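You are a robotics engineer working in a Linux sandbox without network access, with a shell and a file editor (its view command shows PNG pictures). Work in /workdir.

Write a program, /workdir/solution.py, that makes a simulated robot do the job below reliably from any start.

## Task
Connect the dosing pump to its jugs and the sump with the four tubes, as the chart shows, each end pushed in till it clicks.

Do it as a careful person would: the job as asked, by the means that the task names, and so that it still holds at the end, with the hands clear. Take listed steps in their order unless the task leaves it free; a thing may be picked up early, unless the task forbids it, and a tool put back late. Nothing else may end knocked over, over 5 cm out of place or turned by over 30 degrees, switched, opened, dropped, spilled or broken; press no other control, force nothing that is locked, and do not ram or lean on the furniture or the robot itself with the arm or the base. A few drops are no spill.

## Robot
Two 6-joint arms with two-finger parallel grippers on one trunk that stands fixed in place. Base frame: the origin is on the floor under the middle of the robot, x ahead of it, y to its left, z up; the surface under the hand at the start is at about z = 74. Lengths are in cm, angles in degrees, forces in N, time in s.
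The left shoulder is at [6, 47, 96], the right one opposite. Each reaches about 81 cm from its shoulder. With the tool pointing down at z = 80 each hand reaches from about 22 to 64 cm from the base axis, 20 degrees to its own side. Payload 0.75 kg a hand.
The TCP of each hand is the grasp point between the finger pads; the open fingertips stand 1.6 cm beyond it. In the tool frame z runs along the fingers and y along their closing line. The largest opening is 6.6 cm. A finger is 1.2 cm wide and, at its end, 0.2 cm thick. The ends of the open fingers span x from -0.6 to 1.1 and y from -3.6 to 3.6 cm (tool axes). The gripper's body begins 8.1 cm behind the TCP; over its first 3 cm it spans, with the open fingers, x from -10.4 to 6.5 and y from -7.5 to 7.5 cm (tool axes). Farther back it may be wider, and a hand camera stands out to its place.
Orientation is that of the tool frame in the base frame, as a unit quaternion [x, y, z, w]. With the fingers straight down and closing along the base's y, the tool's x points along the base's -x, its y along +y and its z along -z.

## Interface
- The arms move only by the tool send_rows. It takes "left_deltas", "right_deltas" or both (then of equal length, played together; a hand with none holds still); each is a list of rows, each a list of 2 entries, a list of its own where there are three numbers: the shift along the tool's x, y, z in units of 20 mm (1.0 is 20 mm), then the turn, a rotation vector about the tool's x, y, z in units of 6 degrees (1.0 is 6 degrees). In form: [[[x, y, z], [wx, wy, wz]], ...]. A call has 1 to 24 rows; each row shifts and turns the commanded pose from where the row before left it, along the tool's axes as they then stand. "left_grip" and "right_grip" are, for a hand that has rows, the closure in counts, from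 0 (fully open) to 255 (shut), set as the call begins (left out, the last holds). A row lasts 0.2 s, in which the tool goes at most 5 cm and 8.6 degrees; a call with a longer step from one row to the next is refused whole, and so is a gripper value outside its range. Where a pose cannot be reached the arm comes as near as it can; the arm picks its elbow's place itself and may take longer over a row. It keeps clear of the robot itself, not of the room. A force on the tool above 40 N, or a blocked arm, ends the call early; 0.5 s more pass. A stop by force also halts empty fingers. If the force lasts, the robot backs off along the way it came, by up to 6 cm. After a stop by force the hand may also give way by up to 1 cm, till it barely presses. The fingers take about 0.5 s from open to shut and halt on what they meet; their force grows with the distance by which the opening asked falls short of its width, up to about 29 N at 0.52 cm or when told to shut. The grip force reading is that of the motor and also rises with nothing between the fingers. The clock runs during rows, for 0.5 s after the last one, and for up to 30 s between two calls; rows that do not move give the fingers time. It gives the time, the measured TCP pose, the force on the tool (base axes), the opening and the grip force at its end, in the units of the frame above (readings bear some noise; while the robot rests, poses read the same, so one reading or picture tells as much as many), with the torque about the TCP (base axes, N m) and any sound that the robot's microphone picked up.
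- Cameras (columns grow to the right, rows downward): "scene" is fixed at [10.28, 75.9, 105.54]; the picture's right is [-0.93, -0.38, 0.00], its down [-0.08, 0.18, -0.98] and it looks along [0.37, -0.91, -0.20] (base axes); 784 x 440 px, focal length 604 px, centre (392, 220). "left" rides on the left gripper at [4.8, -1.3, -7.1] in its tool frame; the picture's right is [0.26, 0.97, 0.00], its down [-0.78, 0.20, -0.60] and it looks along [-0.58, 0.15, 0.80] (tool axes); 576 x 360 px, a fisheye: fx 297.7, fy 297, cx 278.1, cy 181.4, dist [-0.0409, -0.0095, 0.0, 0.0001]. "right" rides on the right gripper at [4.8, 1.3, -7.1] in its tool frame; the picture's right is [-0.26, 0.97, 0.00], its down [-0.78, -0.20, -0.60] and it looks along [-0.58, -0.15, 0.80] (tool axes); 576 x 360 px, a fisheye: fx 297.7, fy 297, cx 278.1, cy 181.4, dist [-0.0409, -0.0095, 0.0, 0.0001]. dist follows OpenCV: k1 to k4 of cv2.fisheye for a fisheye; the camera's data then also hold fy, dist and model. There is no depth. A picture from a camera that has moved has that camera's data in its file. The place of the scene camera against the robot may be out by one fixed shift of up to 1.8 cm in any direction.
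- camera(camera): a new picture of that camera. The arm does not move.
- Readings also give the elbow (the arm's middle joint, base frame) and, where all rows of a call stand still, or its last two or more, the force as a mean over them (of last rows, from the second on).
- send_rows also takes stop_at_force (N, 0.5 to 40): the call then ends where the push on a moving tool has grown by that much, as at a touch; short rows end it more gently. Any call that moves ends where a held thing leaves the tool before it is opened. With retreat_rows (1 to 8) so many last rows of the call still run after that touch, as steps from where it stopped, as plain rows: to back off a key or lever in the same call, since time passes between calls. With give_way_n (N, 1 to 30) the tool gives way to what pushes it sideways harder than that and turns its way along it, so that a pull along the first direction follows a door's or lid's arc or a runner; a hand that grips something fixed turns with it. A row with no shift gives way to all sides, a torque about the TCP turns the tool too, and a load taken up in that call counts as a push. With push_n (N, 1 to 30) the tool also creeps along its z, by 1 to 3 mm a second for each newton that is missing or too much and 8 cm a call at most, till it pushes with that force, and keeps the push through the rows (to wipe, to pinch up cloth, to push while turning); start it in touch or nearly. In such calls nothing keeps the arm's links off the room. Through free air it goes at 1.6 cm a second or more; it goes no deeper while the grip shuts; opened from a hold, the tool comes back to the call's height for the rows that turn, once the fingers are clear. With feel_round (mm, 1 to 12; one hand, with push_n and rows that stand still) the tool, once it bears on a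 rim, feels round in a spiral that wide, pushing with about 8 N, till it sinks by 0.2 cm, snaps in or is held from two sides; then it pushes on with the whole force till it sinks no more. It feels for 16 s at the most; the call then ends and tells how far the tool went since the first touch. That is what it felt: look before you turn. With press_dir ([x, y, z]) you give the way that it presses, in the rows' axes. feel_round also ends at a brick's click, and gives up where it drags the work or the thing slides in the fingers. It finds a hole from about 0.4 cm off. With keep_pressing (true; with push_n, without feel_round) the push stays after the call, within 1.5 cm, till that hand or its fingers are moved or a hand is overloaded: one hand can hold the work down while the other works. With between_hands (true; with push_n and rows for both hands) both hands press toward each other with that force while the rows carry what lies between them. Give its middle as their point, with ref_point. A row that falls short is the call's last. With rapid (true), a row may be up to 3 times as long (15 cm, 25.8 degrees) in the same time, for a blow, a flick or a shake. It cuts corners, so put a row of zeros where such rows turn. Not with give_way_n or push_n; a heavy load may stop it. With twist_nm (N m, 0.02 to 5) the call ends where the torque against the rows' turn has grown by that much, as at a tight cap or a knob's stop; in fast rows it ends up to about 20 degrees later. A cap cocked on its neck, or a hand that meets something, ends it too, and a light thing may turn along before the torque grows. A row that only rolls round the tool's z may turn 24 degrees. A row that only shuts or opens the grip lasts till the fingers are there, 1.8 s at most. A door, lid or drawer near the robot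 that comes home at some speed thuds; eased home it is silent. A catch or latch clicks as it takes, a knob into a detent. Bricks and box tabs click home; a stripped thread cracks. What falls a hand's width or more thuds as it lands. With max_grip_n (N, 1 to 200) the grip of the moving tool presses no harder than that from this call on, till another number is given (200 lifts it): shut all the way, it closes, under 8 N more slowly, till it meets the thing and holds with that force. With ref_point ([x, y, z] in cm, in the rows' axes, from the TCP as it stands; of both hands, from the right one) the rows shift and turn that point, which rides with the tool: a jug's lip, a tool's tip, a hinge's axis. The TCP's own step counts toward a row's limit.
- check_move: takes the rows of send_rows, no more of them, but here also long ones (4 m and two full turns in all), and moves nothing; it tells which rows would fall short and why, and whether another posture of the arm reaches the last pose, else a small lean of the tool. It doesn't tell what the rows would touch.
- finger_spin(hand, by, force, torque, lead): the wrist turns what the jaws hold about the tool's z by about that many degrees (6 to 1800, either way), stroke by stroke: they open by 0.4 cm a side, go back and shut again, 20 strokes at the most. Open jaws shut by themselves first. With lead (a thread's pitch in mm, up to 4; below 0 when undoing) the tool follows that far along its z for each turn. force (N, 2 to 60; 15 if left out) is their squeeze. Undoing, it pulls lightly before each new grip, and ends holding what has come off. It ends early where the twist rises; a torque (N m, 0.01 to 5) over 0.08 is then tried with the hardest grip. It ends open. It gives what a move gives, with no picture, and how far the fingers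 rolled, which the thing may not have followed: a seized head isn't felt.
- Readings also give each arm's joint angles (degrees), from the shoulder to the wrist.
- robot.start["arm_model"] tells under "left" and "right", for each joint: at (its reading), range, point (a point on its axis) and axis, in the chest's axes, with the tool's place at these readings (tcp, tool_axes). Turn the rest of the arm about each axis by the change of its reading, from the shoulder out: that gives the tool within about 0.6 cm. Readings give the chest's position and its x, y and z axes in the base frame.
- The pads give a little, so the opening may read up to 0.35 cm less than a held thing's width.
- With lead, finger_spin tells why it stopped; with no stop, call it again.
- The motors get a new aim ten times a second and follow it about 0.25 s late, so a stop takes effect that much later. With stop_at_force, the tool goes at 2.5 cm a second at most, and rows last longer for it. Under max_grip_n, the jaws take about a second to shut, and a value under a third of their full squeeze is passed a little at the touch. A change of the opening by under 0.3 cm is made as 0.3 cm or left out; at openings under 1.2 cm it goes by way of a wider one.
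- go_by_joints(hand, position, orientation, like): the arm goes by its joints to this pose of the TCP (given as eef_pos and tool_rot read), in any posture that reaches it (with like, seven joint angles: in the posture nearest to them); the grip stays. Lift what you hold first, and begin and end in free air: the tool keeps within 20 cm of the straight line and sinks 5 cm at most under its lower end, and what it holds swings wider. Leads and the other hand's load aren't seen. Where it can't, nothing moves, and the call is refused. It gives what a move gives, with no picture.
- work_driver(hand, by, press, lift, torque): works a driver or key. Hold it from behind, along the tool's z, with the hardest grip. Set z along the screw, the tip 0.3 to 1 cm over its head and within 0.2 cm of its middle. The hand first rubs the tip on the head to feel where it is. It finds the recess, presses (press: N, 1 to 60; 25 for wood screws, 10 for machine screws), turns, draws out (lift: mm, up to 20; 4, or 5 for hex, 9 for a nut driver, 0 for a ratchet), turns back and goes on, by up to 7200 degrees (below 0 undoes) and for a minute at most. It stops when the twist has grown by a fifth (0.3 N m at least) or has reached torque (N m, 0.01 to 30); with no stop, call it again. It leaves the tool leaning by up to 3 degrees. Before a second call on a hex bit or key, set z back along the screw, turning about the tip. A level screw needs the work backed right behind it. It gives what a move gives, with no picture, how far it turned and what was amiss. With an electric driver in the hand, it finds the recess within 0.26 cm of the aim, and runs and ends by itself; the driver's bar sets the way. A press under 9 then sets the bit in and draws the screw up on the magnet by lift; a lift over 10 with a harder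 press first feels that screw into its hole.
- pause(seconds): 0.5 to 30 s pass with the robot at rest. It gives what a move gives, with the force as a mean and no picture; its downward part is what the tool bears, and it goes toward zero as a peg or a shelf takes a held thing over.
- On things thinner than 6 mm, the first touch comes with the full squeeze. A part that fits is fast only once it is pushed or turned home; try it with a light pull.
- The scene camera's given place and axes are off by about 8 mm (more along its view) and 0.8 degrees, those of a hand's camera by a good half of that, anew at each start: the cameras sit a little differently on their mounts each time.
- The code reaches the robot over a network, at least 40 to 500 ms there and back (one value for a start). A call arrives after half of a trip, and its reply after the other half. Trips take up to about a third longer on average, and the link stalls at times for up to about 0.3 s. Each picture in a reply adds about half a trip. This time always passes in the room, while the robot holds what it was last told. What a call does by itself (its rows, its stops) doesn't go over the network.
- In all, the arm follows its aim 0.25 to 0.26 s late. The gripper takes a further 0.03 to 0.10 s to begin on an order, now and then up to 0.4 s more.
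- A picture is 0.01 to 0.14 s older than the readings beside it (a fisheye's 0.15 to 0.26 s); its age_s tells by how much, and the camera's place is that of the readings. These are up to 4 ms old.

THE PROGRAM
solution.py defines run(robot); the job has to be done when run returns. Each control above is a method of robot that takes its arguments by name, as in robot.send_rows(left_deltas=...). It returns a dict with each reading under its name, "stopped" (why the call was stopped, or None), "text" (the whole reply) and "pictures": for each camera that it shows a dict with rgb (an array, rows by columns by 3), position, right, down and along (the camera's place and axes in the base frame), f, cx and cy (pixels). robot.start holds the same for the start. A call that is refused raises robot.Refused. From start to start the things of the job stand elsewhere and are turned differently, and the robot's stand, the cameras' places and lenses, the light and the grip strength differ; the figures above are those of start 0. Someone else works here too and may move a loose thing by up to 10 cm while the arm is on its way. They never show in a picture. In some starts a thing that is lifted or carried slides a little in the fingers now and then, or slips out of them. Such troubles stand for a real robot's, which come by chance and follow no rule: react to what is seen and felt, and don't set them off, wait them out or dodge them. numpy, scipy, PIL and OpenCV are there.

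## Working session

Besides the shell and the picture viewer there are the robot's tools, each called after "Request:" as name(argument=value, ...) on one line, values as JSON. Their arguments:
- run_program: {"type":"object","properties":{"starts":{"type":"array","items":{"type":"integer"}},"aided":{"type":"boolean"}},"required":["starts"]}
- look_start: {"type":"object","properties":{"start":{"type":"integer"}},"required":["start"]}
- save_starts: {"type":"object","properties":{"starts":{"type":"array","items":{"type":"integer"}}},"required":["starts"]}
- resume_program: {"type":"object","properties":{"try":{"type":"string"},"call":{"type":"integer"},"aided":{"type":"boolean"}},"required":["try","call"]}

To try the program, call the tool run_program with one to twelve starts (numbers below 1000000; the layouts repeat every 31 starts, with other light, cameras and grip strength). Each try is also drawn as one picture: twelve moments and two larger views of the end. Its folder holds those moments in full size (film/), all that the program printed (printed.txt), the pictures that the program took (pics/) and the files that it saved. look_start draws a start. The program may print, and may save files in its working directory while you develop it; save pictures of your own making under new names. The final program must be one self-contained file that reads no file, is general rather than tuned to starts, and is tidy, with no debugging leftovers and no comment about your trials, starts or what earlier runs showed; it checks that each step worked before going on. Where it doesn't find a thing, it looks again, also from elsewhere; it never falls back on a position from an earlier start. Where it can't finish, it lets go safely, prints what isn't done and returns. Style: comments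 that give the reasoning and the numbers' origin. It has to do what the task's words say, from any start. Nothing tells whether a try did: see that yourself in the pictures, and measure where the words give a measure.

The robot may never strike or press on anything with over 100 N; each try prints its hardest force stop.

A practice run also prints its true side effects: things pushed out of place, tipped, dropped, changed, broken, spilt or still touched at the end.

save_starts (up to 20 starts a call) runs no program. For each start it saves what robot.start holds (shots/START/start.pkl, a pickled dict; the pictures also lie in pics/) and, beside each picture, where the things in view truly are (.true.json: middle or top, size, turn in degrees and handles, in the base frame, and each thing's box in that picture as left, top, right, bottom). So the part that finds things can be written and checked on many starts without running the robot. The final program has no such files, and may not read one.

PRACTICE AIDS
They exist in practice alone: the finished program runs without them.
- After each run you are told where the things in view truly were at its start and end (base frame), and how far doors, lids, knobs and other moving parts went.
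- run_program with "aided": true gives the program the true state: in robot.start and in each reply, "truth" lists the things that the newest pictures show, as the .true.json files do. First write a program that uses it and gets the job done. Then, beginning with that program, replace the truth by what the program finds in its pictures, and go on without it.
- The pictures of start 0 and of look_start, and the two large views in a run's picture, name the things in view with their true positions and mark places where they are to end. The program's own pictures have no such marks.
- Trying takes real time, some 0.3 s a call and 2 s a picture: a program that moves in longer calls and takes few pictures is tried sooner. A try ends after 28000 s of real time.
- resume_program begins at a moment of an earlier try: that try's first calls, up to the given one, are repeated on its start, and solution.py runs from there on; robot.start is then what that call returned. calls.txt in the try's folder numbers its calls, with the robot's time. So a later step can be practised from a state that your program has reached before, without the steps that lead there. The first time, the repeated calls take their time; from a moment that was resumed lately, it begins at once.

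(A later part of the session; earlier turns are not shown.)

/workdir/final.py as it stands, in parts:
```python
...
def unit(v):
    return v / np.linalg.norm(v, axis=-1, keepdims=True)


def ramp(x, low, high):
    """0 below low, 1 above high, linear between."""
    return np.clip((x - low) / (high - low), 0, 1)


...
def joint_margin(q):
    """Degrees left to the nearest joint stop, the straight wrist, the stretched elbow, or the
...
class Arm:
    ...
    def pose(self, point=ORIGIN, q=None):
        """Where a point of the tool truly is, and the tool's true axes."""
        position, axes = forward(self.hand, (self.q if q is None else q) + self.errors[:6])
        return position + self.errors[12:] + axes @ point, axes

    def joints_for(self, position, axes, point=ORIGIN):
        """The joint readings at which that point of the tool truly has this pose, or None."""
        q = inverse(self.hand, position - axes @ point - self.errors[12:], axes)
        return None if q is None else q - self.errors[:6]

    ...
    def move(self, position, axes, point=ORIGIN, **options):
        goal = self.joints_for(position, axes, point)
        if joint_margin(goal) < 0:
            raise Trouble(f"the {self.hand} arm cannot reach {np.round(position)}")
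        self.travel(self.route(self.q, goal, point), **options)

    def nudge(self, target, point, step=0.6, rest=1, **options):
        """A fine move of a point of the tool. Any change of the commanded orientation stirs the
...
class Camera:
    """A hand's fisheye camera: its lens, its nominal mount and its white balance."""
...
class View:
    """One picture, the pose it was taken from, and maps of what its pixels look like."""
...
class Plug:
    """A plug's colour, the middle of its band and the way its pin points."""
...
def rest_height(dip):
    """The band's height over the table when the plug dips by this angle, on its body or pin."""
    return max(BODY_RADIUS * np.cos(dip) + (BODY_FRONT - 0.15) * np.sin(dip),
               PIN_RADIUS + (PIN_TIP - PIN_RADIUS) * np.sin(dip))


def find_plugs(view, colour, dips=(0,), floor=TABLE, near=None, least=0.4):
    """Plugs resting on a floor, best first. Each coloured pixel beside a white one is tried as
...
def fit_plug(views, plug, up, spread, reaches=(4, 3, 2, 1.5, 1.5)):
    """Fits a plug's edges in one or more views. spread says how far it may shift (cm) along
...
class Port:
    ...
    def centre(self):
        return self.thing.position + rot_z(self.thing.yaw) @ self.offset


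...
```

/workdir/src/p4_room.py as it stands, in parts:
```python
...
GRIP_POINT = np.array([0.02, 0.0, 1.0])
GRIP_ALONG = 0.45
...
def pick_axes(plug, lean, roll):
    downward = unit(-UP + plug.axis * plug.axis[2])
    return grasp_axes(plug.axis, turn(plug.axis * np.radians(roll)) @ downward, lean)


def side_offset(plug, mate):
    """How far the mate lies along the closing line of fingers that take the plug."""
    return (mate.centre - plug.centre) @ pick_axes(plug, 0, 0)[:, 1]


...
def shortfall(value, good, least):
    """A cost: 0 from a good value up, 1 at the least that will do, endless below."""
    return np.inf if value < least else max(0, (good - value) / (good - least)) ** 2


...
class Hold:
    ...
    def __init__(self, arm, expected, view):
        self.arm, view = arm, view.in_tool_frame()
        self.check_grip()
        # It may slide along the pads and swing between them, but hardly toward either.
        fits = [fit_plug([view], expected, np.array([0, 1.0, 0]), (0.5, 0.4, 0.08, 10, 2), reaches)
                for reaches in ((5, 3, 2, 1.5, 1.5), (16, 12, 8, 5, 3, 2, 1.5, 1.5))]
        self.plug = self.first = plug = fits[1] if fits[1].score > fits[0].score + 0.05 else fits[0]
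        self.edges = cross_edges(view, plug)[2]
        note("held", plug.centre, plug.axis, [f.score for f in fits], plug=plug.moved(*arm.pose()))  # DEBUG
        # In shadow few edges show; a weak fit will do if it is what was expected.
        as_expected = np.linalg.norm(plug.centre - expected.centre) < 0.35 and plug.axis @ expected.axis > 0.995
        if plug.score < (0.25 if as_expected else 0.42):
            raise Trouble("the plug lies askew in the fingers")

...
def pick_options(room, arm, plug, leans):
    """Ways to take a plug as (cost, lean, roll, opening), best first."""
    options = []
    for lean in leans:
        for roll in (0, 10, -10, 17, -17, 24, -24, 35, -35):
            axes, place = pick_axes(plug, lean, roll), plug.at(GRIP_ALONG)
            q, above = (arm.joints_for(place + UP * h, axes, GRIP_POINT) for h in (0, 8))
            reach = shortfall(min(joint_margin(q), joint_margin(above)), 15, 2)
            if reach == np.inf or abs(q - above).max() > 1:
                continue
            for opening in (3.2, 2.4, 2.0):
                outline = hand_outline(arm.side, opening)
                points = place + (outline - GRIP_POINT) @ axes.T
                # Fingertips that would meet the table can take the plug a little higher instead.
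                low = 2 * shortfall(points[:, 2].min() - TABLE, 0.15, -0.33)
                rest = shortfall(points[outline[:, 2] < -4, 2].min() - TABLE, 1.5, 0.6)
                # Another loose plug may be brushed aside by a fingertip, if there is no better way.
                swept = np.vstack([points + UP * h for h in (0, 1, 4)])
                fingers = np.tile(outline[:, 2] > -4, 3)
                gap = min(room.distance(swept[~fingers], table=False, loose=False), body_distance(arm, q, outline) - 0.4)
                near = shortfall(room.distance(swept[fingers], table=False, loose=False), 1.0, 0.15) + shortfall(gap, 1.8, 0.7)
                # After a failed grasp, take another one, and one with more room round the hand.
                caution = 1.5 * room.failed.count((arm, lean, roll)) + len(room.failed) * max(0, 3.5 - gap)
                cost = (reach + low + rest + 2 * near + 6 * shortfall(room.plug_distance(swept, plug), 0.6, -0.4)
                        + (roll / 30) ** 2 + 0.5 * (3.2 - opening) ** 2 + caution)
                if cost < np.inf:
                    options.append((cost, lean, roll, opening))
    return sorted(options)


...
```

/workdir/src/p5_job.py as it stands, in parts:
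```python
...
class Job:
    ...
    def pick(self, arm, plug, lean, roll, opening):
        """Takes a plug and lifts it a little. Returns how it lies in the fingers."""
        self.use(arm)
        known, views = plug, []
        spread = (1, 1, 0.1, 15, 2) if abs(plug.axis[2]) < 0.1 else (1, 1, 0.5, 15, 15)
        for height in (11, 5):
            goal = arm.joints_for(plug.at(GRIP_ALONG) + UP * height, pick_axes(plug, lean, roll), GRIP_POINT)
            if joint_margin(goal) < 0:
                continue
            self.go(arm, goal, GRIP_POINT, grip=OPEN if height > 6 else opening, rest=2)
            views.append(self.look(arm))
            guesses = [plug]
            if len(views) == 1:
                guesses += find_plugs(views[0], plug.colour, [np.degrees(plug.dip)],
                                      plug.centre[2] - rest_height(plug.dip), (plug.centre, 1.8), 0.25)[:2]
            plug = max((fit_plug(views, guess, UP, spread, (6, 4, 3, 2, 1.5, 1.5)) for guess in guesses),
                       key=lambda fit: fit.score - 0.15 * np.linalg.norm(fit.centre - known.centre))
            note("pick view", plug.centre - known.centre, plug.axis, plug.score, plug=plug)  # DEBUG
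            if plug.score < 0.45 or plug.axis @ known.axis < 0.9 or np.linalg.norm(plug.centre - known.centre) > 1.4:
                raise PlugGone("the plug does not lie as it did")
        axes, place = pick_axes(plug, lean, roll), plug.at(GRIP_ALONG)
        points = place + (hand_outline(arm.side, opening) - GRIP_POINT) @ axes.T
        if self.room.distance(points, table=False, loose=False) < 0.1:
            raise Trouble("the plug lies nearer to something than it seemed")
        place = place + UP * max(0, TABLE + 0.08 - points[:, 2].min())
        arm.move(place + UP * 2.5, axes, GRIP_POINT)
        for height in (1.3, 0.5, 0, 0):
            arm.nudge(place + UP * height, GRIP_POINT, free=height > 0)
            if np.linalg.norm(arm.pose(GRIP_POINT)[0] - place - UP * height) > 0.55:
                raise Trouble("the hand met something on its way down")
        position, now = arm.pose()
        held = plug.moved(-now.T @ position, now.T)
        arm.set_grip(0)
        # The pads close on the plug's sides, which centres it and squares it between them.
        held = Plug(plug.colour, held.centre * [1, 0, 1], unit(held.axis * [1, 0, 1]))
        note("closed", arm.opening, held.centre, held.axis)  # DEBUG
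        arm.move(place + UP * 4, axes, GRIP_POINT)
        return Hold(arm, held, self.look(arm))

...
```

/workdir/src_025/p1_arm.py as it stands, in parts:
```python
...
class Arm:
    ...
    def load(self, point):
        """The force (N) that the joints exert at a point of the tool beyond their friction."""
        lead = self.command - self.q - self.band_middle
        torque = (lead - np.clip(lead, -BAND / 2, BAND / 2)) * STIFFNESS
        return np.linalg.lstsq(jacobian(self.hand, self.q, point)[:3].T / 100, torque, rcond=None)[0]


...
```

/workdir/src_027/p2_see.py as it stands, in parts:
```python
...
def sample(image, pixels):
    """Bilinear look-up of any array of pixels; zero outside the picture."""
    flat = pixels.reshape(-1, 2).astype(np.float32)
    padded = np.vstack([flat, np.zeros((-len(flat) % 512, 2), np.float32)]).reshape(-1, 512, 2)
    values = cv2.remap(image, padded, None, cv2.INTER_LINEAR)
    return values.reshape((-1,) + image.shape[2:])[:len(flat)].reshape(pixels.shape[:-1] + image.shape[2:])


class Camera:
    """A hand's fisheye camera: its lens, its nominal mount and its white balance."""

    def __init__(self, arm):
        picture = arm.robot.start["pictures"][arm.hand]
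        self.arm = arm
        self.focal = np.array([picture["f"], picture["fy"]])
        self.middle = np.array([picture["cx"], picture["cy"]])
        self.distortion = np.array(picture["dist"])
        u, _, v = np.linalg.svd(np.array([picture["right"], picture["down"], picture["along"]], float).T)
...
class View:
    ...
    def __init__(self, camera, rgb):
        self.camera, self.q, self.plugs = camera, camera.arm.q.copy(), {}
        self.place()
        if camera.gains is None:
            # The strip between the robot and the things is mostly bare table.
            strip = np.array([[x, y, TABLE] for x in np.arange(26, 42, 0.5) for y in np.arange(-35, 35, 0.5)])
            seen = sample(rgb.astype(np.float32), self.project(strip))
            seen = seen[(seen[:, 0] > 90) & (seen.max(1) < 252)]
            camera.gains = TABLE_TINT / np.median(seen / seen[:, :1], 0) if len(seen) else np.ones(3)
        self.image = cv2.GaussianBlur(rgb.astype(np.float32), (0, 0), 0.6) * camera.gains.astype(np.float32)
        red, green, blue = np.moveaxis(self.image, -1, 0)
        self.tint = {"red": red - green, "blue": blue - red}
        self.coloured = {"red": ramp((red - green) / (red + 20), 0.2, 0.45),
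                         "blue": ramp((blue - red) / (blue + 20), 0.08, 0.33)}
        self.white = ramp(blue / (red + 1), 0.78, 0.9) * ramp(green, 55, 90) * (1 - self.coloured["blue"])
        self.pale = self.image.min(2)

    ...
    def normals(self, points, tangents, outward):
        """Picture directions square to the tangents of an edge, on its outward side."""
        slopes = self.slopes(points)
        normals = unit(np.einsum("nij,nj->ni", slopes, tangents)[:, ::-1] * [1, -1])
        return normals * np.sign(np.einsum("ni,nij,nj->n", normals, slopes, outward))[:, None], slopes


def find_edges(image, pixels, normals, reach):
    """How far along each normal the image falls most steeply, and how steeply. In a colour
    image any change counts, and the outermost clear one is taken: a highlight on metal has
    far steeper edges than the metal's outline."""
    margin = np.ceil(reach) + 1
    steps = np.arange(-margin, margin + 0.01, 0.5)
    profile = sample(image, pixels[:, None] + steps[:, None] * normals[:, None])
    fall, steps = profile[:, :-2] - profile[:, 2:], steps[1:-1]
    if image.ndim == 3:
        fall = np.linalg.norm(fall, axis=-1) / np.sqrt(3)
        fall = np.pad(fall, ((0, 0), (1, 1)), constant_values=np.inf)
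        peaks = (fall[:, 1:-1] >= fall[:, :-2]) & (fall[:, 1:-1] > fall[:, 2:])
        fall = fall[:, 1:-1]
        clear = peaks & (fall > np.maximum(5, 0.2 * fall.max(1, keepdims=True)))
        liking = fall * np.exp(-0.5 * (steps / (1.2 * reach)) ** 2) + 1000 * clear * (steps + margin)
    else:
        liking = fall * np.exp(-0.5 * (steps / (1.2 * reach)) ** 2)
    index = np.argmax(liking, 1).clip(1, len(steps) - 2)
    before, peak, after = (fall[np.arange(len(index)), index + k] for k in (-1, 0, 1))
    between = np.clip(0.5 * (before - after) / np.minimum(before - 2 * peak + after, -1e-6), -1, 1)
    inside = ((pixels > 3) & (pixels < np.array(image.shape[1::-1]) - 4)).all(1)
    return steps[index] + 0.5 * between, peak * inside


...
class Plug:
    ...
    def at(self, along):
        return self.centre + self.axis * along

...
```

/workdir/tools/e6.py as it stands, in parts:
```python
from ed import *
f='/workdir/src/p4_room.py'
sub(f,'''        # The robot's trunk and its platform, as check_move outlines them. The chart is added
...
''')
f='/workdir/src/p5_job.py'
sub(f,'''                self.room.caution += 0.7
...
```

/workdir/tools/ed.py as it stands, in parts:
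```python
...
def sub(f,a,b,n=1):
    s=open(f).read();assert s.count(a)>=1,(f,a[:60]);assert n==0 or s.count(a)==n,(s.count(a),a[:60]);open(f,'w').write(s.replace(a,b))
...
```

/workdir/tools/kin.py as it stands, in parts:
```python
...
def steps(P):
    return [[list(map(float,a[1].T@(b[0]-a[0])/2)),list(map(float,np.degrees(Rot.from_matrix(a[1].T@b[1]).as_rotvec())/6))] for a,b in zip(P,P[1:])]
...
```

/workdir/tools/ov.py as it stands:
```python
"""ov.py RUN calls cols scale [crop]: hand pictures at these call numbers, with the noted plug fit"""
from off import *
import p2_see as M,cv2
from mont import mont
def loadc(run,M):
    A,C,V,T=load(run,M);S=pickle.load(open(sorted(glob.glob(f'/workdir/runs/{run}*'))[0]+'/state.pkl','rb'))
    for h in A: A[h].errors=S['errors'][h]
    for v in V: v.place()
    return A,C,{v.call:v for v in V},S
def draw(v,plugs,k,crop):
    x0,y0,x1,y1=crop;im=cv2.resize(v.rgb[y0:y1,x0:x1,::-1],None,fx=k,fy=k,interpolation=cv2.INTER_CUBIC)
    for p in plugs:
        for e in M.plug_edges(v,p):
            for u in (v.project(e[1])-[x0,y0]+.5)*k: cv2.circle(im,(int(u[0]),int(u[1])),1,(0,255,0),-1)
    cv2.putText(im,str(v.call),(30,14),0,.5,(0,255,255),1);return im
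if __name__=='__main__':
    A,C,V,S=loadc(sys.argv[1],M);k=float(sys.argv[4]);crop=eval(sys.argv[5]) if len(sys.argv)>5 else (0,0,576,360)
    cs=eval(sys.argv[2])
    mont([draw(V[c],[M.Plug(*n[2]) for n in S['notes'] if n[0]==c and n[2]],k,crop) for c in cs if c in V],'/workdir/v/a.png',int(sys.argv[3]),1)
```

```bash
cd /workdir && sed -n 290,550p src/p5_job.py; cat tools/dbg.py tools/ed.py
```

```text
                if puts:
                    ways.append((picks[0][0] + puts[0][0] + ((lean - USUAL_LEAN) / 12) ** 2, arm, picks[0][1:]))
        return sorted(ways, key=lambda way: way[0])

    def lay_out_mate(self, arm, hold, port, azimuth, rest):
        """Lifts the whole tube by the held plug and sets its free end down at its place of rest.
        A tube arches to the side that its plug's tail last leaned to, and the arch then follows
        any turn of the upright plug. So the hand does all its turning first, high up in the
        open, and comes down with the tail leaning toward that place."""
        away = unit((rest - port.centre) * [1, 1, 0])
        over = np.r_[(port.centre + away * HANG_OUT)[:2], HANG_HEIGHT]
        clear = np.array([31.0, arm.side * max(arm.side * over[1], 10), HANG_HEIGHT])
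        hinge = np.cross(unit((clear - SHOULDER[arm.hand]) * [1, 1, 0]), UP)
        # Each stage lists its orientations by preference; the first within reach is taken.
        stages = [(clear, [turn(hinge * tilt) @ rot_z(np.radians(tail)) @ FINGERS_DOWN for tilt in (0, 0.2, 0.4, 0.6)], 1)
                  for tail in (bearing(-arm.pose()[1] @ hold.plug.axis), azimuth)]
        leaning = [turn(np.cross(UP, away) * lean) @ upright_axes(hold.plug, azimuth) for lean in (0.9, 0.7, 0.5, 0.3)]
        stages += [(clear, leaning, 3), (over, leaning, 6), (port.centre + away * 5 + UP * 8, leaning, 1)]
        self.rise(arm, 12)
        for place, orientations, pause in stages:
            for axes in orientations:
                goal = arm.joints_for(place, axes, GRIP_POINT)
                if joint_margin(goal) > 3 and (place is clear or abs(goal - arm.q).max() < 2):
                    self.go(arm, goal, GRIP_POINT, step=2, rest=pause)
                    note("hang", place, bearing(away), [a is axes for a in orientations].index(True), np.degrees(arm.q))  # DEBUG
                    break

    def see_port(self, view, port, centre, search):
        """The port's ring in a close view, which measures it from the same place as the pin."""
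        on_jug = port.thing.kind == "jug"
        if search:
            seen = [view.on_plane(view.project(c), port.thing.top)
                    for *look, c in find_rings(view, centre[:2] - 4, centre[:2] + 4) if look == [port.colour, on_jug]]
            centre = next((c for c in seen if np.linalg.norm(c - centre) < 1.5), centre)
        centre, share = fit_ring([view], port.colour, on_jug, centre, (0.3, 0.3, 0.15), (6, 4, 2, 2, 1.5))
        note("ring", centre - port.centre, share)  # DEBUG
        if share < 0.4:
            raise PortGone(f"the {port.name} is not where it was")
        return centre

    def approach(self, arm, hold, port, azimuths):
        """Brings the pin close over the ring, from another side if a tube hides it. The camera
        sees the ring only from behind or from very near, just beyond the pin."""
        for azimuth in azimuths:
            ahead, centre = heading(azimuth), port.centre
            note("insert", port.name, arm.hand, azimuth)  # DEBUG
            try:
                self.go(arm, arm.joints_for(centre + UP * 5.5 - ahead * 3, upright_axes(hold.plug, azimuth), hold.tip),
                        hold.tip, step=2.5)
                for back, height in ((3, 3.5), (0, 1.8)):
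                    arm.move(centre + UP * height - ahead * back, upright_axes(hold.plug, azimuth), hold.tip,
                             step=1.5, rest=2)
                    view = self.look(arm)
                    hold.update(view)
                    centre = self.see_port(view, port, centre, back > 0)
                return azimuth, centre
            except PortGone:
                if azimuth == azimuths[-1]:
                    raise
                self.rise(arm, 3)

    def insert(self, arm, hold, port, azimuths):
        """Sets the pin into the hole by sight and presses the plug home."""
        azimuth, centre = self.approach(arm, hold, port, azimuths)
        ahead, arm.heard = heading(azimuth), ""
        # The pin finds the hole from about 0.15 cm off. The pictures tell least along the line
        # of sight, so further attempts vary that first.
        for forth, aside in ((0, 0), (-0.2, 0), (0.2, 0), (-0.38, 0), (0, 0.2), (0, -0.2), (0.38, 0)):
            if (arm.pose()[1] @ hold.plug.axis)[2] > -np.cos(np.radians(2)):
                arm.move(centre + UP * 1.8, upright_axes(hold.plug, azimuth), hold.tip, step=1)
            for height in (1.2, 0.8):
                arm.nudge(centre + UP * height, hold.tip, rest=2)
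            view = self.look(arm)
            hold.update(view)
            centre = self.see_port(view, port, centre, False)
            target = centre + ahead * forth + np.cross(UP, ahead) * aside
            for height in (0.5, 0.25, 0.1, -0.05):
                arm.nudge(target + UP * height, hold.tip, free=height > 0.2)
            note("at", forth, aside, arm.pose(hold.tip)[0] - centre, arm.pose()[1] @ hold.plug.axis)  # DEBUG
            # Under 7 N a pin sinks 0.3 to 0.5 cm into its hole; on the rim it stays where it is.
            if self.press(arm, hold.tip, port, target, (3, 5, 7)) > 0.22:
                # From here on the pin grips hard enough to lift a jug, so it is never drawn out.
                port.taken = True
                self.press(arm, hold.tip, port, target, (10, 13, 16, 19, 22, 25))
                if "snap" not in arm.heard:
                    self.push_on_shoulder(arm, hold.plug, port, target, azimuth)
                port.clicked = "snap" in arm.heard
                return
            arm.relax()
            arm.nudge(centre + UP * 0.6, hold.tip, free=False)
        raise Trouble(f"the plug does not go into the {port.name}")

    def press(self, arm, tip, port, centre, forces):
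        """Presses with each force in turn, till the click or till the pin seems to be deeper
        than it can go. Returns how deep it is."""
        axes = arm.pose()[1]
        for force in forces:
            push = -UP * force
            if port.thing.kind == "pump":
                # The pump's ports stand 1.5 cm out over its foot and 8 cm above it. Its weight
                # holds it against some 15 N; the rest of the push leans backward by that ratio.
                push = push + rot_z(port.thing.yaw)[:, 0] * max(0, force - 15) * 1.5 / 8
            # A straight plug clicks by about 19 N. One that stands 5 degrees askew jams, so from
            # there on it is also rocked about its pin, the one way it can swing in the fingers.
            for rock in (0,) if force < 19 else (0, -4, 4):
                arm.press(np.r_[centre[:2], arm.pose(tip)[0][2] - 0.15], axes @ rot_y(np.radians(rock)), tip, push)
                depth = centre[2] - arm.pose(tip)[0][2]
                note("press", force, arm.pose(tip)[0] - centre, arm.force, arm.heard)  # DEBUG
                if "snap" in arm.heard or depth > SEATED_DEPTH + 0.3:
                    return depth
        return depth

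    def push_on_shoulder(self, arm, held, port, centre, azimuth):
        """For a plug that slides in the fingers before it clicks. They take it anew by its thin
        tail and bear on the body's shoulder below."""
        # The fingers' lowest corner lies 0.95 cm below the grip point and has to pass the tail.
        tip = GRIP_POINT + held.axis * (0.95 - SHOULDER_AT + PIN_TIP) + np.cross([0, 1, 0], held.axis) * 0.3
        depth = 0.35
        for _ in range(4):
            note("shoulder", depth)  # DEBUG
            arm.relax()
            arm.set_grip(2.4)
            arm.move(centre + UP * 0.5, upright_axes(held, azimuth), tip, step=0.8)
            for _ in range(2):
                arm.nudge(centre - UP * depth, tip, rest=2)
            arm.set_grip(0)
            note("tail", arm.opening)  # DEBUG
            if arm.opening < TAIL_RADIUS / 2:
                port.taken = False
                raise Trouble(f"the plug does not stand in the {port.name}")
            if abs(arm.opening - 2 * TAIL_RADIUS) > 0.3:
                # They have closed on the tube above the tail, or on the body below it.
                depth += 0.3 * np.sign(2 * TAIL_RADIUS - arm.opening)
                continue
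            self.press(arm, tip, port, centre, (6, 12, 16, 19, 23, 27, 30))
            if "snap" in arm.heard:
                return

    # ---- one tube ----

    def choose(self, plugs, port, anchor, second):
        """The best arm, plug, grasp and lead for a port, and whether that grasp will do for putting
        the plug in. One that lies too near something is taken more steeply and laid in the open."""
        ways, waiting = [], self.room.plugs
        for plug, mate in zip(plugs, plugs[::-1]):
            lead, odd = Lead(anchor), 0
            if second:
                curl = np.sign(side_offset(plug, mate))
                # The arm on the port's own side, reaching inward, needs the curl of the other sign.
                lead, odd = Lead(self.rest_place(port, second, curl), curl), curl == port.side
            self.room.plugs = waiting + plugs
            ways += [(1.5 * odd + cost, arm, plug, grasp, lead, True)
                     for cost, arm, grasp in self.ways_to_connect(plug, port, lead, (USUAL_LEAN, 33, 47))]
            ways += [(3 * odd + 4 + cost + ((lean - 20) / 40) ** 2, arm, plug, (lean, *grasp), lead, False)
                     for arm in self.arms
                     for cost, lean, *grasp in pick_options(self.room, arm, plug, (40, 30, 20, 10, 0, -10))]
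            self.room.plugs = waiting
        if not ways:
            raise Trouble(f"the {port.colour} plug lies where it cannot be taken")
        note("way", port.name, *[(w[0], w[1].hand, w[2].centre, w[2].axis, w[3], w[5], w[4].curl) for w in [min(ways, key=lambda w: w[0])]])  # DEBUG
        return min(ways, key=lambda way: way[0])[1:]

    def recover(self, arm, hold, port, lead):
        """Empties the hand after a mishap. Returns where the plug is likely to be."""
        arm.relax()
        if hold is not None and HELD_WIDTH / 2 < arm.opening < 2:
            self.rise(arm, 5)
            return self.lay_down(arm, hold.plug, port, lead)
        place = arm.pose(GRIP_POINT)[0]
        if arm.opening < 2:
            if place[2] < TABLE + 8:
                arm.move(place - UP * max(0, place[2] - TABLE - 2.5), arm.pose()[1], GRIP_POINT, step=1)
            self.let_go(arm)
        self.rise(arm, 8)
        return place

    def attach(self, port, plugs, around, anchor=None, second=None):
        """Gets one of a tube's free plugs into a port; if none is known, they are sought around
        a place. The tube's other end is either in a port already (the anchor) or still has to
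        go to the second port. Returns where that end is."""
        self.room.failed = []
        for _ in range(8):
            count = 2 if second else 1
            if len(plugs) != count:
                plugs = self.find_new(port.colour, plugs[0].centre if plugs else around, count)
            try:
                arm, plug, grasp, lead, direct = self.choose(plugs, port, anchor, second)
            except Trouble as trouble:
                print(f"{port.name}: {trouble}")
                plugs, around = [], plugs[0].centre
                continue
            mate, plugs, hold = next((p for p in plugs if p is not plug), None), [], None
            try:
                hold = self.pick(arm, plug, *grasp)
                options = insert_options(self.room, arm, hold.plug, port, lead) if direct else []
                if not options:
                    around = self.lay_down(arm, hold.plug, port, lead, mate)
                    continue
                azimuths = [options[0][1]] + [a for _, a in options if abs(a - options[0][1]) >= 30][:1]
                if second:
                    self.lay_out_mate(arm, hold, port, azimuths[0], lead.toward)
                self.insert(arm, hold, port, azimuths)
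            except Trouble as trouble:
                print(f"{port.name}: {trouble}")
                if hold is None and not isinstance(trouble, PlugGone):
                    self.room.failed.append((arm, *grasp[:2]))
                if not port.taken:
                    around = self.recover(arm, hold, port, lead)
                    if isinstance(trouble, PortGone):
                        self.find_thing(port.thing, port.centre)
                    continue
            self.let_go(arm)
            return lead.toward
        raise Trouble(f"no plug could be put into the {port.name}")

    def connect(self, first, second, plugs):
        self.room.plugs = [p for p in self.room.plugs if p not in plugs]
        rest = self.attach(first, plugs, second.centre - [15, 0, 0], second=second)
        self.attach(second, [], rest, anchor=first.centre)

    def free_hands(self):
        for arm in self.arms:
            try:
                if arm.opening < 2:
                    self.let_go(arm)
                self.park(arm)
            except Trouble as trouble:
                print(f"The {arm.hand} hand stays where it is: {trouble}")

    def plan(self):
        """The tubes to fit as (first port, second port, plugs). Two tubes lie on each side, their
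        plugs pointing inward. A hand comes to a jug or the sump from its own side, so the inner
        port is served first: a tube standing in the outer one would be in its way."""
        room = self.room
        a_in, a_out, b_in, b_out = room.pump.ports
        lines = [(room.buffer.ports[0], b_in), (room.calcium.ports[0], a_in),
                 (room.sump.ports[0], a_out), (room.sump.ports[1], b_out)]
        return [(first, second, [p for p in room.plugs if p.colour == first.colour and p.axis[1] * first.side < 0])
                for first, second in lines]


def run(robot):
    job = Job(robot)
    try:
        job.survey()
        for first, second, plugs in job.plan():
            try:
                job.connect(first, second, plugs)
            except Trouble as trouble:
                print(f"Giving up the tube from the {first.name} to the {second.name}: {trouble}")
                job.free_hands()
    except Trouble as trouble:
        print(f"Giving up: {trouble}")
    job.free_hands()
    missing = [port.name for thing in job.room.things for port in thing.ports if not port.clicked]
    print("No plug has clicked into: " + ", ".join(missing) if missing else "All eight plugs clicked home.")
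import numpy as np,pickle,traceback,time,cv2
np.set_printoptions(precision=2,suppress=True,linewidth=220)
REC=None;F=None;NOTES=[]
def fmt(x):
    if isinstance(x,(float,np.floating)): return '%.2f'%x
    if isinstance(x,(list,tuple)): return '('+' '.join(map(fmt,x))+')'
    if isinstance(x,np.ndarray): return '['+' '.join('%.2f'%v for v in x.ravel())+']'
    return str(x)
def truth():
    for n,k,r in REC.log[::-1]:
        if r.get('truth'): return r['truth']
    return []
def note(*a,plug=None,port=None):
    if REC is None: return
    s='%d %s'%(len(REC.log)-1,' '.join(map(fmt,a)))
    if plug is not None:
        P=[np.array(t['centre']) for t in truth() if 'plug' in t['name']]
        if P: c=plug.at(.6);s+=' err'+fmt(c-min(P,key=lambda p:np.linalg.norm(p-c)))
    NOTES.append((len(REC.log)-1,a,None if plug is None else (plug.colour,plug.centre,plug.axis)))
    F.write(s+'\n');F.flush()
class Rec:
    def __init__(s,robot):
        s.robot=robot;s.start=robot.start;s.Refused=robot.Refused;s.log=[('start',{},dict(robot.start))]
    def __getattr__(s,name):
        def f(**k):
            r=getattr(s.robot,name)(**k);s.log.append((name,k,dict(r)));return r
        return f
def harness(M,robot):
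    global REC,F
    REC=Rec(robot);F=open('notes.txt','w');jobs=[];init=M.Job.__init__
    def new(self,r): jobs.append(self);init(self,r)
    M.Job.__init__=new
    t=time.time();M.print=lambda s:note('P:',s.replace('(the readings are from after the stop); the commanded pose is now the measured one','').replace('the force on the tool passed its limit','F'))
    try: M.run(REC)
    except Exception as e:
        note('EXC',traceback.format_exc());print('EXC',len(REC.log),repr(e)[:200])
    finally:
        j=jobs[0]
        pickle.dump(REC.log,open('log.pkl','wb'))
        pickle.dump(dict(errors={a.hand:a.errors for a in j.arms},notes=NOTES,things=[(t.position,t.yaw) for t in j.room.things]),open('state.pkl','wb'))
        print('calls',len(REC.log),'taken',sum(p.clicked for t in j.room.things for p in t.ports),'t %.0f cpu %.0f'%(time.time()-t,time.process_time()))
import re
def sub(f,a,b,n=1):
    s=open(f).read();assert s.count(a)>=1,(f,a[:60]);assert n==0 or s.count(a)==n,(s.count(a),a[:60]);open(f,'w').write(s.replace(a,b))
def between(f,a,b,new):
    s=open(f).read();i=s.index(a);j=s.index(b,i) if b else len(s);open(f,'w').write(s[:i]+new+s[j:])
```

```bash
cd /workdir/tools && cat mkpick.py t41.py notes.py; ls ../runs | tail -30; du -sh ../runs; df -h /workdir | tail -1
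```

```text
"""dataset of picks: known plug, pick views, truth"""
from ov import *
out=[]
for d in sorted(sum((glob.glob(f'/workdir/runs/{g}*') for g in sys.argv[1].split(',')),[])):
    run=d.split('/')[-1]
    A,C,V,S=loadc(run,M);N=S['notes'];L=pickle.load(open(d+'/log.pkl','rb'))
    W=[i for i,n in enumerate(N) if n[1][0]=='way']
    for a,b in zip(W,W[1:]+[len(N)]):
        seg=N[a:b];pv=[n for n in seg if n[1][0]=='pick view'];H=[n for n in seg if n[1][0]=='held'];cl=[n for n in seg if n[1][0]=='closed']
        if not pv: continue
        w=seg[0][1][2];hand=w[1];calls=[n[0] for n in pv];colour=pv[0][2][0];known=M.Plug(colour,w[2],w[3])
        P=[t for t in L[calls[-1]][2]['truth'] if 'plug' in t['name']]
        t=min(P,key=lambda t:np.linalg.norm(np.array(t['centre'])-known.at(.6))) if P else None
        if abs(w[3][2])<.1: continue
        out.append(dict(run=run,port=seg[0][1][1],hand=hand,colour=colour,known=(w[2],w[3]),grasp=w[4],calls=calls,rgb=[L[c][2]['pictures'][hand]['rgb'] for c in calls],truth=t,
            q=[V[c].q for c in calls],gains=C[hand].gains,errors=A[hand].errors,start={k:(v if k!='pictures' else {hand:{kk:vv for kk,vv in v[hand].items() if kk!='rgb'}}) for k,v in L[0][2].items() if k!='truth'},
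            pv=[n[2][1:]+(n[1][3],) for n in pv],held=H[0][1][1:] if H else None,closed=cl[0][1][1:] if cl else None,msg=[n[1][1] for n in seg if n[1][0]=='P:']))
    del V,L
pickle.dump(out,open('/workdir/v/picks.pkl','wb'));print(len(out))
from ov import *
D=pickle.load(open('/workdir/v/picks.pkl','rb'));A=[]
for e in D:
    t=e['truth']
    if t is None: continue
    r=[]
    for c,a in (e['known'],e['pv'][-1][:2]):
        p=M.Plug('',c,a);r+=[p.at(.6)[2]-t['centre'][2],np.degrees(p.dip)-(90-t['tilt'])]
    dep=np.nan
    if e['held']:
        c,a=e['held'][:2];dep=(c-[.02,0,1.0])@np.array([-a[2],0,a[0]])
    r+=[dep,90-t['tilt'],t['centre'][2]-74-(M.rest_height(np.radians(90-t['tilt']))-.6*np.cos(np.radians(t['tilt'])))];A.append(r)
    if abs(r[0])>.35 or abs(r[2])>.35 or abs(r[1])>6 or abs(r[3])>6 or abs(dep)>.35 or e['msg'] and 'All' not in e['msg'][0] and 'No plug' not in e['msg'][0]: print(e['run'][2:].replace('start',''),e['port'],e['hand'][0],np.array(r),'%.2f'%e['pv'][-1][2],[m[-30:] for m in e['msg'] if 'All' not in m and 'No plug' not in m])
A=np.array(A);print(len(A));print(np.nanpercentile(A,[2,16,50,84,98],axis=0))
"""notes.py RUNGLOB [from to]: compact notes; with a range, everything"""
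import sys,glob,re
full=len(sys.argv)>2
for d in sorted(sum((glob.glob(f'/workdir/runs/{g}*') for g in sys.argv[1].split(',')),[])):
  lo=int(sys.argv[2]) if full else 0;hi=int(sys.argv[3]) if full else 9999
  print('\n##',d.split('/')[-1],end='');pr=[]
  for l in open(d+'/notes.txt'):
    w=l.split()
    if not w or not w[0].isdigit():
        if l.strip(): print('\n   ',l.rstrip()[:150],end='')
        continue
    if not lo<=int(w[0])<=hi: continue
    m=re.findall(r'-?\d+\.\d+',l)
    if w[1]=='press': pr.append('%s:%s%s'%(w[2],m[2].replace('-0',''),'!' if 'snap' in l else ''));continue
    if pr: print(' <'+(' '.join(pr) if full else ' '.join(pr[-2:] if '!' in pr[-1] else pr[-3:]))+'>',end='');pr=[]
    if full: print('\n'+re.sub(r'(?<![0-9])0\.','.',l.strip()[:190]),end='');continue
    if w[1]=='way':
        f=list(map(float,m));import math
        print('\n%s %s %s c%.1f (%.0f,%.0f) h%.0f dip%.0f %s%s'%(w[0],' '.join(w[2:w.index(next(x for x in w if x[0]=='('))]),'L' if 'left' in l else 'R',f[0],f[1],f[2],math.degrees(math.atan2(f[5],f[4])),-math.degrees(math.asin(f[6])),re.search(r"\((-?\d+ -?\d+) ",l).group(1)+(" curl"+l.split()[-1][:2] if l.split()[-1][:-1] in("1.00","-1.00") else ""),'' if 'True' in l else ' DETOUR'),end='')
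    elif w[1]=='insert': print(' n'+w[-1],end='')
    elif w[1]=='at' and w[2:4]!=['0','0']: print(' @'+w[2],w[3],end='')
    elif w[1]=='hang': dd=m[3]
    elif w[1]=='held': print(' held%s'%max(m[6:8])[1:],end='')
    elif w[1]=='shoulder': print(' SHOULDER',end='')
    elif w[1]=='lay': print(' lay(%s,%s)'%(m[0][:-3],m[1][:-3]),end='')
    elif w[1] in('P:','EXC'): print('\n  ',l.strip()[:150],end='')
    if w[1]=='insert' and 'dd' in dir() and dd: print(' d'+dd[:-3],end='');dd=None
print()
025_start109
025_start95
025_start96
025_start98
025_start99
026_start98
027_start110
027_start111
027_start113
027_start116
027_start118
027_start120
027_start123
027_start127
027_start129
027_start132
027_start134
027_start135
028_start114
028_start115
028_start117
028_start119
028_start121
028_start122
028_start126
028_start141
028_start154
028_start160
028_start165
028_start166
5.4G	../runs
/dev/vda        252G  8.2G   74G  10% /
```

```bash
cd /workdir && cp -r src src_028 && cd tools && cat ov.py hd.py | head -60 && python mkpick.py 027,028 && cat > t45.py <<'EOF'
"""replay the pick fits on saved propped picks"""
from ov import *
import types
D=pickle.load(open('/workdir/v/picks.pkl','rb'));A=[]
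def views(e):
    st=dict(e['start']);r=types.SimpleNamespace(start=st)
    arm=M.Arm(r,e['hand']);cam=M.Camera(arm);cam.gains=e['gains'];arm.errors=e['errors'];V=[]
    for q,rgb in zip(e['q'],e['rgb']):
        arm.q=q;V.append(M.View(cam,rgb))
    return V
for e in D:
    t=e['truth']
    if t is None: continue
    known=plug=M.Plug(e['colour'],*e['known']);vs=[];spread=(1,1,.5,15,15)
    for v in views(e):
        vs.append(v);guesses=[plug]
        if len(vs)==1: guesses+=M.find_plugs(v,plug.colour,[np.degrees(plug.dip)],plug.centre[2]-M.rest_height(plug.dip),(plug.centre,1.8),.25)[:2]
        elif len(sys.argv)>1: guesses.append(known)
        plug=max((M.fit_plug(vs,g,M.UP,spread,(6,4,3,2,1.5,1.5)) for g in guesses),key=lambda f:f.score-.15*np.linalg.norm(f.centre-known.centre))
    r=[plug.at(.6)[2]-t['centre'][2],np.degrees(plug.dip)-(90-t['tilt']),plug.score];A.append(r)
    if abs(r[0])>.3 or abs(r[1])>5 or r[2]<.55: print(e['run'],e['port'],len(vs),np.array(r),e['grasp'])
A=np.array(A);print(len(A));print(np.percentile(A,[2,16,50,84,98],axis=0))
EOF
python t45.py
```

```text
"""ov.py RUN calls cols scale [crop]: hand pictures at these call numbers, with the noted plug fit"""
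from off import *
import p2_see as M,cv2
from mont import mont
def loadc(run,M):
    A,C,V,T=load(run,M);S=pickle.load(open(sorted(glob.glob(f'/workdir/runs/{run}*'))[0]+'/state.pkl','rb'))
    for h in A: A[h].errors=S['errors'][h]
    for v in V: v.place()
    return A,C,{v.call:v for v in V},S
def draw(v,plugs,k,crop):
    x0,y0,x1,y1=crop;im=cv2.resize(v.rgb[y0:y1,x0:x1,::-1],None,fx=k,fy=k,interpolation=cv2.INTER_CUBIC)
    for p in plugs:
        for e in M.plug_edges(v,p):
            for u in (v.project(e[1])-[x0,y0]+.5)*k: cv2.circle(im,(int(u[0]),int(u[1])),1,(0,255,0),-1)
    cv2.putText(im,str(v.call),(30,14),0,.5,(0,255,255),1);return im
if __name__=='__main__':
    A,C,V,S=loadc(sys.argv[1],M);k=float(sys.argv[4]);crop=eval(sys.argv[5]) if len(sys.argv)>5 else (0,0,576,360)
    cs=eval(sys.argv[2])
    mont([draw(V[c],[M.Plug(*n[2]) for n in S['notes'] if n[0]==c and n[2]],k,crop) for c in cs if c in V],'/workdir/v/a.png',int(sys.argv[3]),1)
from ov import *
import p4_room as R
D=pickle.load(open('/workdir/v/holds.pkl','rb'))
def views(e):
    st=dict(e['start']);arm=M.Arm(Stub(st),e['hand']);cam=M.Camera(arm);cam.gains=e['gains'];arm.errors=e['errors'];out=[]
    for rgb,q,c in zip(e['rgb'],e['q'],e['calls']):
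        arm.q=q;v=M.View(cam,rgb);v.rgb=rgb;v.call=c;out.append(v)
    arm.opening=1.38
    return arm,out
def find(run,port): return [e for e in D if e['run'].endswith('start'+str(run)) and e['port']==port]
102
027_start110 pump A out 2 [-0.31  2.82  0.88] (0, 0, 3.2)
027_start120 pump B out 2 [-0.36 -2.07  0.85] (40, 0, 3.2)
028_start119 pump A in 2 [-0.32 -0.38  0.6 ] (33, -35, 2.4)
028_start122 pump B out 1 [ 0.12 38.28  0.  ] (40, 0, 3.2)
028_start160 pump B in 2 [  0.47 -13.77   0.74] (40, -10, 3.2)
028_start160 pump B in 2 [  0.59 -13.86   0.7 ] (33, -17, 3.2)
028_start166 pump A out 2 [0.34 1.67 0.92] (40, 0, 3.2)
102
[[-0.31 -2.83  0.67]
 [-0.11 -0.69  0.82]
 [ 0.03 -0.03  0.89]
 [ 0.15  0.66  0.94]
 [ 0.34  2.64  0.97]]
```

```bash
cd /workdir/tools && cat > e1.py <<'EOF'
from ed import *
f='/workdir/src/p2_see.py'
sub(f,'''class Camera:
''','''def colour_maps(image):
    """How clearly red and how clearly blue each pixel is, from 0 to 1."""
    red, green, blue = np.moveaxis(image, -1, 0)
    return {"red": ramp((red - green) / (red + 20), 0.2, 0.45), "blue": ramp((blue - red) / (blue + 20), 0.08, 0.33)}


class Camera:
''')
sub(f,'''        self.coloured = {"red": ramp((red - green) / (red + 20), 0.2, 0.45),
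                         "blue": ramp((blue - red) / (blue + 20), 0.08, 0.33)}
''','''        self.coloured = colour_maps(self.image)
''')
sub(f,'''    image any change counts, and the outermost clear one is taken: a highlight on metal has
    far steeper edges than the metal's outline."""''','''    image any change counts, and the outermost clear one is taken: a highlight on metal has
    far steeper edges than the metal's outline. One with colour inside it is a tube's edge."""''')
sub(f,'''        fall = fall[:, 1:-1]
        clear''','''        inner = sample(image, pixels[:, None] + (steps[:, None] - 1.5) * normals[:, None])
        fall = fall[:, 1:-1] * (sum(colour_maps(inner).values()) < 0.5)
        clear''')
EOF
python e1.py && python t45.py && python t45.py k
```

```text
027_start110 pump A out 2 [-0.31  2.82  0.88] (0, 0, 3.2)
027_start120 pump B out 2 [-0.36 -2.07  0.85] (40, 0, 3.2)
028_start119 pump A in 2 [-0.32 -0.38  0.6 ] (33, -35, 2.4)
028_start122 pump B out 1 [ 0.12 38.28  0.  ] (40, 0, 3.2)
028_start160 pump B in 2 [ 0.35 -2.77  0.87] (40, -10, 3.2)
028_start166 pump A out 2 [0.34 1.67 0.92] (40, 0, 3.2)
102
[[-0.31 -2.05  0.68]
 [-0.12 -0.69  0.83]
 [ 0.01  0.04  0.89]
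 [ 0.15  0.69  0.94]
 [ 0.29  2.67  0.96]]
027_start110 pump A out 2 [-0.31  2.92  0.88] (0, 0, 3.2)
027_start120 pump B out 2 [-0.36 -2.07  0.85] (40, 0, 3.2)
028_start119 pump A in 2 [-0.41 -0.85  0.61] (33, -35, 2.4)
028_start122 pump B out 1 [ 0.12 38.28  0.  ] (40, 0, 3.2)
028_start160 pump B in 2 [ 0.33 -2.62  0.87] (40, -10, 3.2)
028_start166 pump A out 2 [0.34 1.67 0.92] (40, 0, 3.2)
102
[[-0.31 -2.05  0.68]
 [-0.11 -0.82  0.83]
 [ 0.01  0.05  0.9 ]
 [ 0.14  0.66  0.94]
 [ 0.29  2.61  0.97]]
```

```bash
cd /workdir/tools && cat > e2.py <<'EOF'
from ed import *
f='/workdir/src/p4_room.py'
sub(f,'''        # In shadow few edges show; a weak fit will do if it is what was expected.
        as_expected = np.linalg.norm(plug.centre - expected.centre) < 0.35 and plug.axis @ expected.axis > 0.995
        if plug.score < (0.25 if as_expected else 0.42):
''','''        if plug.score < 0.4:
''')
sub(f,'''def side_offset(plug, mate):''','''def pick_way(axes):
    """The steepest way up that keeps a plug midway between the fingers, clear of them and in sight."""
    return unit(UP - axes[:, 1] * axes[2, 1])


def side_offset(plug, mate):''')
sub(f,'''            q, above = (arm.joints_for(place + UP * h, axes, GRIP_POINT) for h in (0, 8))
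            reach = shortfall(min(joint_margin(q), joint_margin(above)), 15, 2)''','''            way = pick_way(axes)
            q, above = (arm.joints_for(place + way * h, axes, GRIP_POINT) for h in (0, 8))
            reach = shortfall(min(joint_margin(q), joint_margin(above)), 15, 2)''')
sub(f,'''swept = np.vstack([points + UP * h for h in (0, 1, 4)])
                fingers = np.tile(outline[:, 2] > -4, 3)''','''swept = np.vstack([points + way * h for h in (0, 1, 4, 8)])
                fingers = np.tile(outline[:, 2] > -4, 4)''')
f='/workdir/src/p5_job.py'
sub(f,'''            goal = arm.joints_for(plug.at(GRIP_ALONG) + UP * height, pick_axes(plug, lean, roll), GRIP_POINT)
''','''            axes = pick_axes(plug, lean, roll)
            goal = arm.joints_for(plug.at(GRIP_ALONG) + pick_way(axes) * height, axes, GRIP_POINT)
''')
sub(f,'''        place = place + UP * max(0, TABLE + 0.08 - points[:, 2].min())
        arm.move(place + UP * 2.5, axes, GRIP_POINT)
        for height in (1.3, 0.5, 0, 0):
            arm.nudge(place + UP * height, GRIP_POINT, free=height > 0)
            if np.linalg.norm(arm.pose(GRIP_POINT)[0] - place - UP * height) > 0.55:''','''        way = pick_way(axes)
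        place = place + way * max(0, TABLE + 0.08 - points[:, 2].min()) / way[2]
        arm.move(place + way * 2.5, axes, GRIP_POINT)
        for height in (1.3, 0.5, 0, 0):
            arm.nudge(place + way * height, GRIP_POINT, free=height > 0)
            if np.linalg.norm(arm.pose(GRIP_POINT)[0] - place - way * height) > 0.55:''')
sub(f,'''        arm.move(place + UP * 4, axes, GRIP_POINT)
        return Hold''','''        arm.move(place + way * 4, axes, GRIP_POINT)
        return Hold''')
EOF
python e2.py && cat t30.py && python notes.py 028 | grep -n -B1 -A1 "P:" | grep -v "All eight" | head -70
```

```text
"""choose() for each tube right after the survey, from saved surveys"""
from off import *
import p5_job as J,time
from rj import job_at
for run in sys.argv[1].split(','):
    j,L,S=job_at(run,50);P=[n for n in S['notes'] if n[1][0]=='plugs'][0][1][1]
    j.room.plugs=[J.Plug(c,p,J.heading(b)) for c,p,b in P]
    for first,second,plugs in j.plan():
        j.room.plugs=[p for p in j.room.plugs if p not in plugs];t=time.time()
        arm,plug,grasp,lead,direct=j.choose(plugs,first,None,second)
        o=J.insert_options(j.room,arm,J.ideal_hold(plug.colour,grasp[0]),first,lead)
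        print(run,first.name,first.centre[:2],arm.hand,plug.centre[:2],'h%.0f'%J.bearing(plug.axis),grasp,'curl',lead.curl,lead.toward[:2],direct,o[:1],'%.1fs'%(time.time()-t));first.taken=second.taken=True
8-261 pump A out L c1.4 (32,-8) h-151 dip32 40 17
9:   268 P: pump A out: the hand met something on its way down
10-275 pump A out L c1.4 (32,-8) h-152 dip33 40 10 held.66 n-10 <13:.61 16:-1.03!>
--
13-379 pump B out R c1.1 (33,-16) h-133 dip28 40 0 held.52 n-10 <13:.55 16:-1.03!>
15-## 028_start115
--
24-359 pump B out R c1.4 (38,-20) h-144 dip31 33 0 held.55 n10 <16:.57 19:-1.02!>
26-## 028_start117
--
34-346 pump B out R c0.4 (36,-33) h-135 dip30 40 0 held.55 n0 <13:.57 16:.99!>
36-## 028_start119
--
40-197 pump A in R c1.6 (37,9) h153 dip39 33 -24
41:   204 P: pump A in: the hand met something on its way down
42-211 pump A in R c2.4 (37,9) h154 dip40 33 -17
43:   219 P: pump A in: the hand met something on its way down
44-226 pump A in R c3.1 (37,9) h152 dip41 33 -35 held.61 n20 <13:.55 16:.98!>
--
48-387 pump B out R c0.8 (37,-32) h-143 dip33 40 0 held.45 n0 <13:.50 16:.82!>
50-## 028_start121
--
59-363 pump B out R c0.9 (34,-27) h-135 dip31 33 0 held.55 n0 <13:.51 16:.91!>
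61-## 028_start122
--
68-294 sump B R c0.9 (37,-5) h63 dip0 40 10 curl1.
69:   297 P: sump B: the plug does not lie as it did
70-303 sump B R c0.5 (35,-14) h64 dip1 40 0 curl1. held.82 n110 d170 <13:.60 16:-1.01!>
71-349 pump B out R c0.5 (36,-24) h-180 dip36 40 0
72:   351 P: pump B out: the plug does not lie as it did
73-357 pump B out R c0.5 (36,-27) h-161 dip38 40 0 held.54 n0 <19:.54 19:.96!>
75-## 028_start126
--
83-339 pump B out R c1.0 (36,-24) h-143 dip30 40 0 held.54 n0 <13:.57 16:-1.01!>
85-## 028_start141
--
93-336 pump B out R c0.6 (34,-24) h-134 dip28 40 0 held.54 n0 <13:.60 16:-1.11!>
95-## 028_start154
--
104-362 pump B out R c0.7 (32,-24) h-132 dip31 40 0 held.49 n10 <13:.54 16:-1.00!>
106-## 028_start160
--
109-118 pump B in R c0.2 (29,-5) h148 dip33 40 -10
110:   122 P: pump B in: the plug lies nearer to something than it seemed
111-128 pump B in R c0.8 (29,-5) h149 dip33 33 -17 held.38 n10 <25:-1.14 25:-1.16 25:-1.17> SHOULDER
112:   173 P: pump B in: the plug does not stand in the pump B in
113:   193 P: pump B in: the blue plug lies where it cannot be taken
114:   199 P: Giving up the tube from the buffer jug to the pump B in: the blue plug is not to be found
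115-200 calcium jug L c3.5 (25,-12) h-76 dip-1 33 -24 curl-1
116:   203 P: calcium jug: the plug does not lie as it did
117-210 calcium jug L c4.1 (26,-12) h-77 dip1 33 -17 curl-1
118:   215 P: calcium jug: the plug does not lie as it did
119-222 calcium jug L c3.5 (25,-12) h-78 dip-1 33 -17 curl-1
120:   225 P: calcium jug: the plug does not lie as it did
121-232 calcium jug L c3.6 (26,-12) h-78 dip2 33 -17 curl-1
122:   235 P: calcium jug: the plug does not lie as it did
123-242 calcium jug L c3.4 (26,-12) h-77 dip3 33 -17 curl-1
124:   247 P: calcium jug: the plug does not lie as it did
125-259 calcium jug L c2.7 (25,-12) h-78 dip-2 33 -17 curl-1
126:   262 P: calcium jug: the plug does not lie as it did
127-269 calcium jug L c3.1 (26,-12) h-78 dip-1 33 -17 curl-1
128:   272 P: calcium jug: the plug does not lie as it did
129-279 calcium jug L c3.3 (26,-12) h-78 dip2 33 -17 curl-1
130:   284 P: calcium jug: the plug does not lie as it did
131:   286 P: Giving up the tube from the calcium jug to the pump A in: no plug could be put into the calcium jug
132-287 sump A R c2.2 (27,-33) h100 dip0 40 0 curl-1 held.80 n-110 d170 <10:.50 13:.87!>
--
135-406 pump B out R c0.1 (29,-34) h-144 dip34 40 0 held.62 n-30 <16:.54 19:.94!>
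136:   442 P: No plug has clicked into: calcium jug, pump A in, pump B in
137-## 028_start165
```

```bash
cd /workdir/tools && cat t36.py | head -30; cat t16.py; python notes.py 028_start119 197 240; python notes.py 028_start114 261 270
```

```text
from hd import *
import p4_room as R
A=[];SH=[];R.note=lambda *a,**k:SH.append(a[3]) if a[0]=="hold change" else 0
for e in D:
    if len(e['calls'])<2: continue
    arm,V=views(e);c=e['closed'];h=R.Hold(arm,M.Plug(e['colour'],c[1],c[2]),V[0]);p0=h.plug;ax=p0.axis;acr=np.array([-ax[2],0,ax[0]]);o=[]
    for v in V[1:4]:
        ed=h.edges
        try: h.update(v)
        except Exception as x: o.append([99]*4);continue
        d=h.tip-p0.at(2.63);o.append([np.degrees(np.arcsin(h.plug.axis[2])-np.arcsin(ax[2])),d@acr,d@ax,0])
    o=np.array(o);A.append(o[-1])
    if abs(o[:,0]).max()>2 or o[:,3].any() or abs(o[:,2]).max()>.03: print(e['run'][9:],e['port'],' | '.join('%.1f %.2f %.2f%s'%(*x[:3],' REFIT'*int(x[3]>0)) for x in o))
print(np.percentile(A,[5,25,50,75,95],axis=0))
print(np.percentile(SH,[0,.5,1,5,25,50]))
from ov import *
ims=[]
for spec in sys.argv[1].split():
    run,cs=spec.split(':');A,C,V,S=loadc(run,M)
    for c in map(int,cs.split(',')):
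        c=min(k for k in V if k>=c)
        crop=eval(sys.argv[4]) if len(sys.argv)>4 else (0,0,576,360)
        ims.append(draw(V[c],[M.Plug(*n[2]) for n in S['notes'] if n[0]==c and n[2]],float(sys.argv[3]),crop))
mont(ims,'/workdir/v/a.png',int(sys.argv[2]),1)

## 028_start119
197 new? (([37.29 8.77 75.66] [-.69 .35 -.63] .80))
197 way pump A in (1.63 right [37.29 8.77 75.66] [-.69 .35 -.63] (33 -24 3.20) True 0)
200 pick view [-.23 -.22 .30] [-.67 .35 -.65] .89 err[.25 -.05 .17]
202 pick view [-.15 -.23 -.11] [-.69 .35 -.63] .86 err[.32 -.05 -.23]
204 P: pump A in: the hand met something on its way down
209 new? ()
211 new? (([37.21 8.70 75.64] [-.69 .33 -.64] .87))
211 way pump A in (2.43 right [37.21 8.70 75.64] [-.69 .33 -.64] (33 -17 3.20) True 0)
214 pick view [-.16 -.32 -.22] [-.67 .35 -.66] .90 err[.25 -.20 -.37]
216 pick view [-.21 -.18 .13] [-.66 .35 -.66] .67 err[.20 -.07 -.03]
219 P: pump A in: the hand met something on its way down
224 new? ()
226 new? (([37.21 8.57 75.59] [-.67 .36 -.65] .75))
226 way pump A in (3.14 right [37.21 8.57 75.59] [-.67 .36 -.65] (33 -35 2.40) True 0)
229 pick view [-.19 -.08 .33] [-.66 .36 -.66] .85 err[.33 .01 .02]
231 pick view [-.09 -.15 -.02] [-.67 .36 -.65] .60 err[.42 -.07 -.32]
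237 closed 1.41 [-.29 .00 .81] [.84 .00 .55]
239 held [-.21 .01 .76] [.84 .01 .55] (.59 .61) err[.34 -.05 -.20]
239 insert pump A in right 20

## 028_start114
261 new? (([32.39 -7.97 75.46] [-.74 -.41 -.53] .85))
261 way pump A out (1.41 left [32.39 -7.97 75.46] [-.74 -.41 -.53] (40 17 3.20) True 0)
264 pick view [-.12 .22 .18] [-.74 -.41 -.54] .82 err[-.77 .10 .01]
266 pick view [-.14 .23 .26] [-.74 -.40 -.54] .85 err[-.79 .11 .09]
268 P: pump A out: the hand met something on its way down
```

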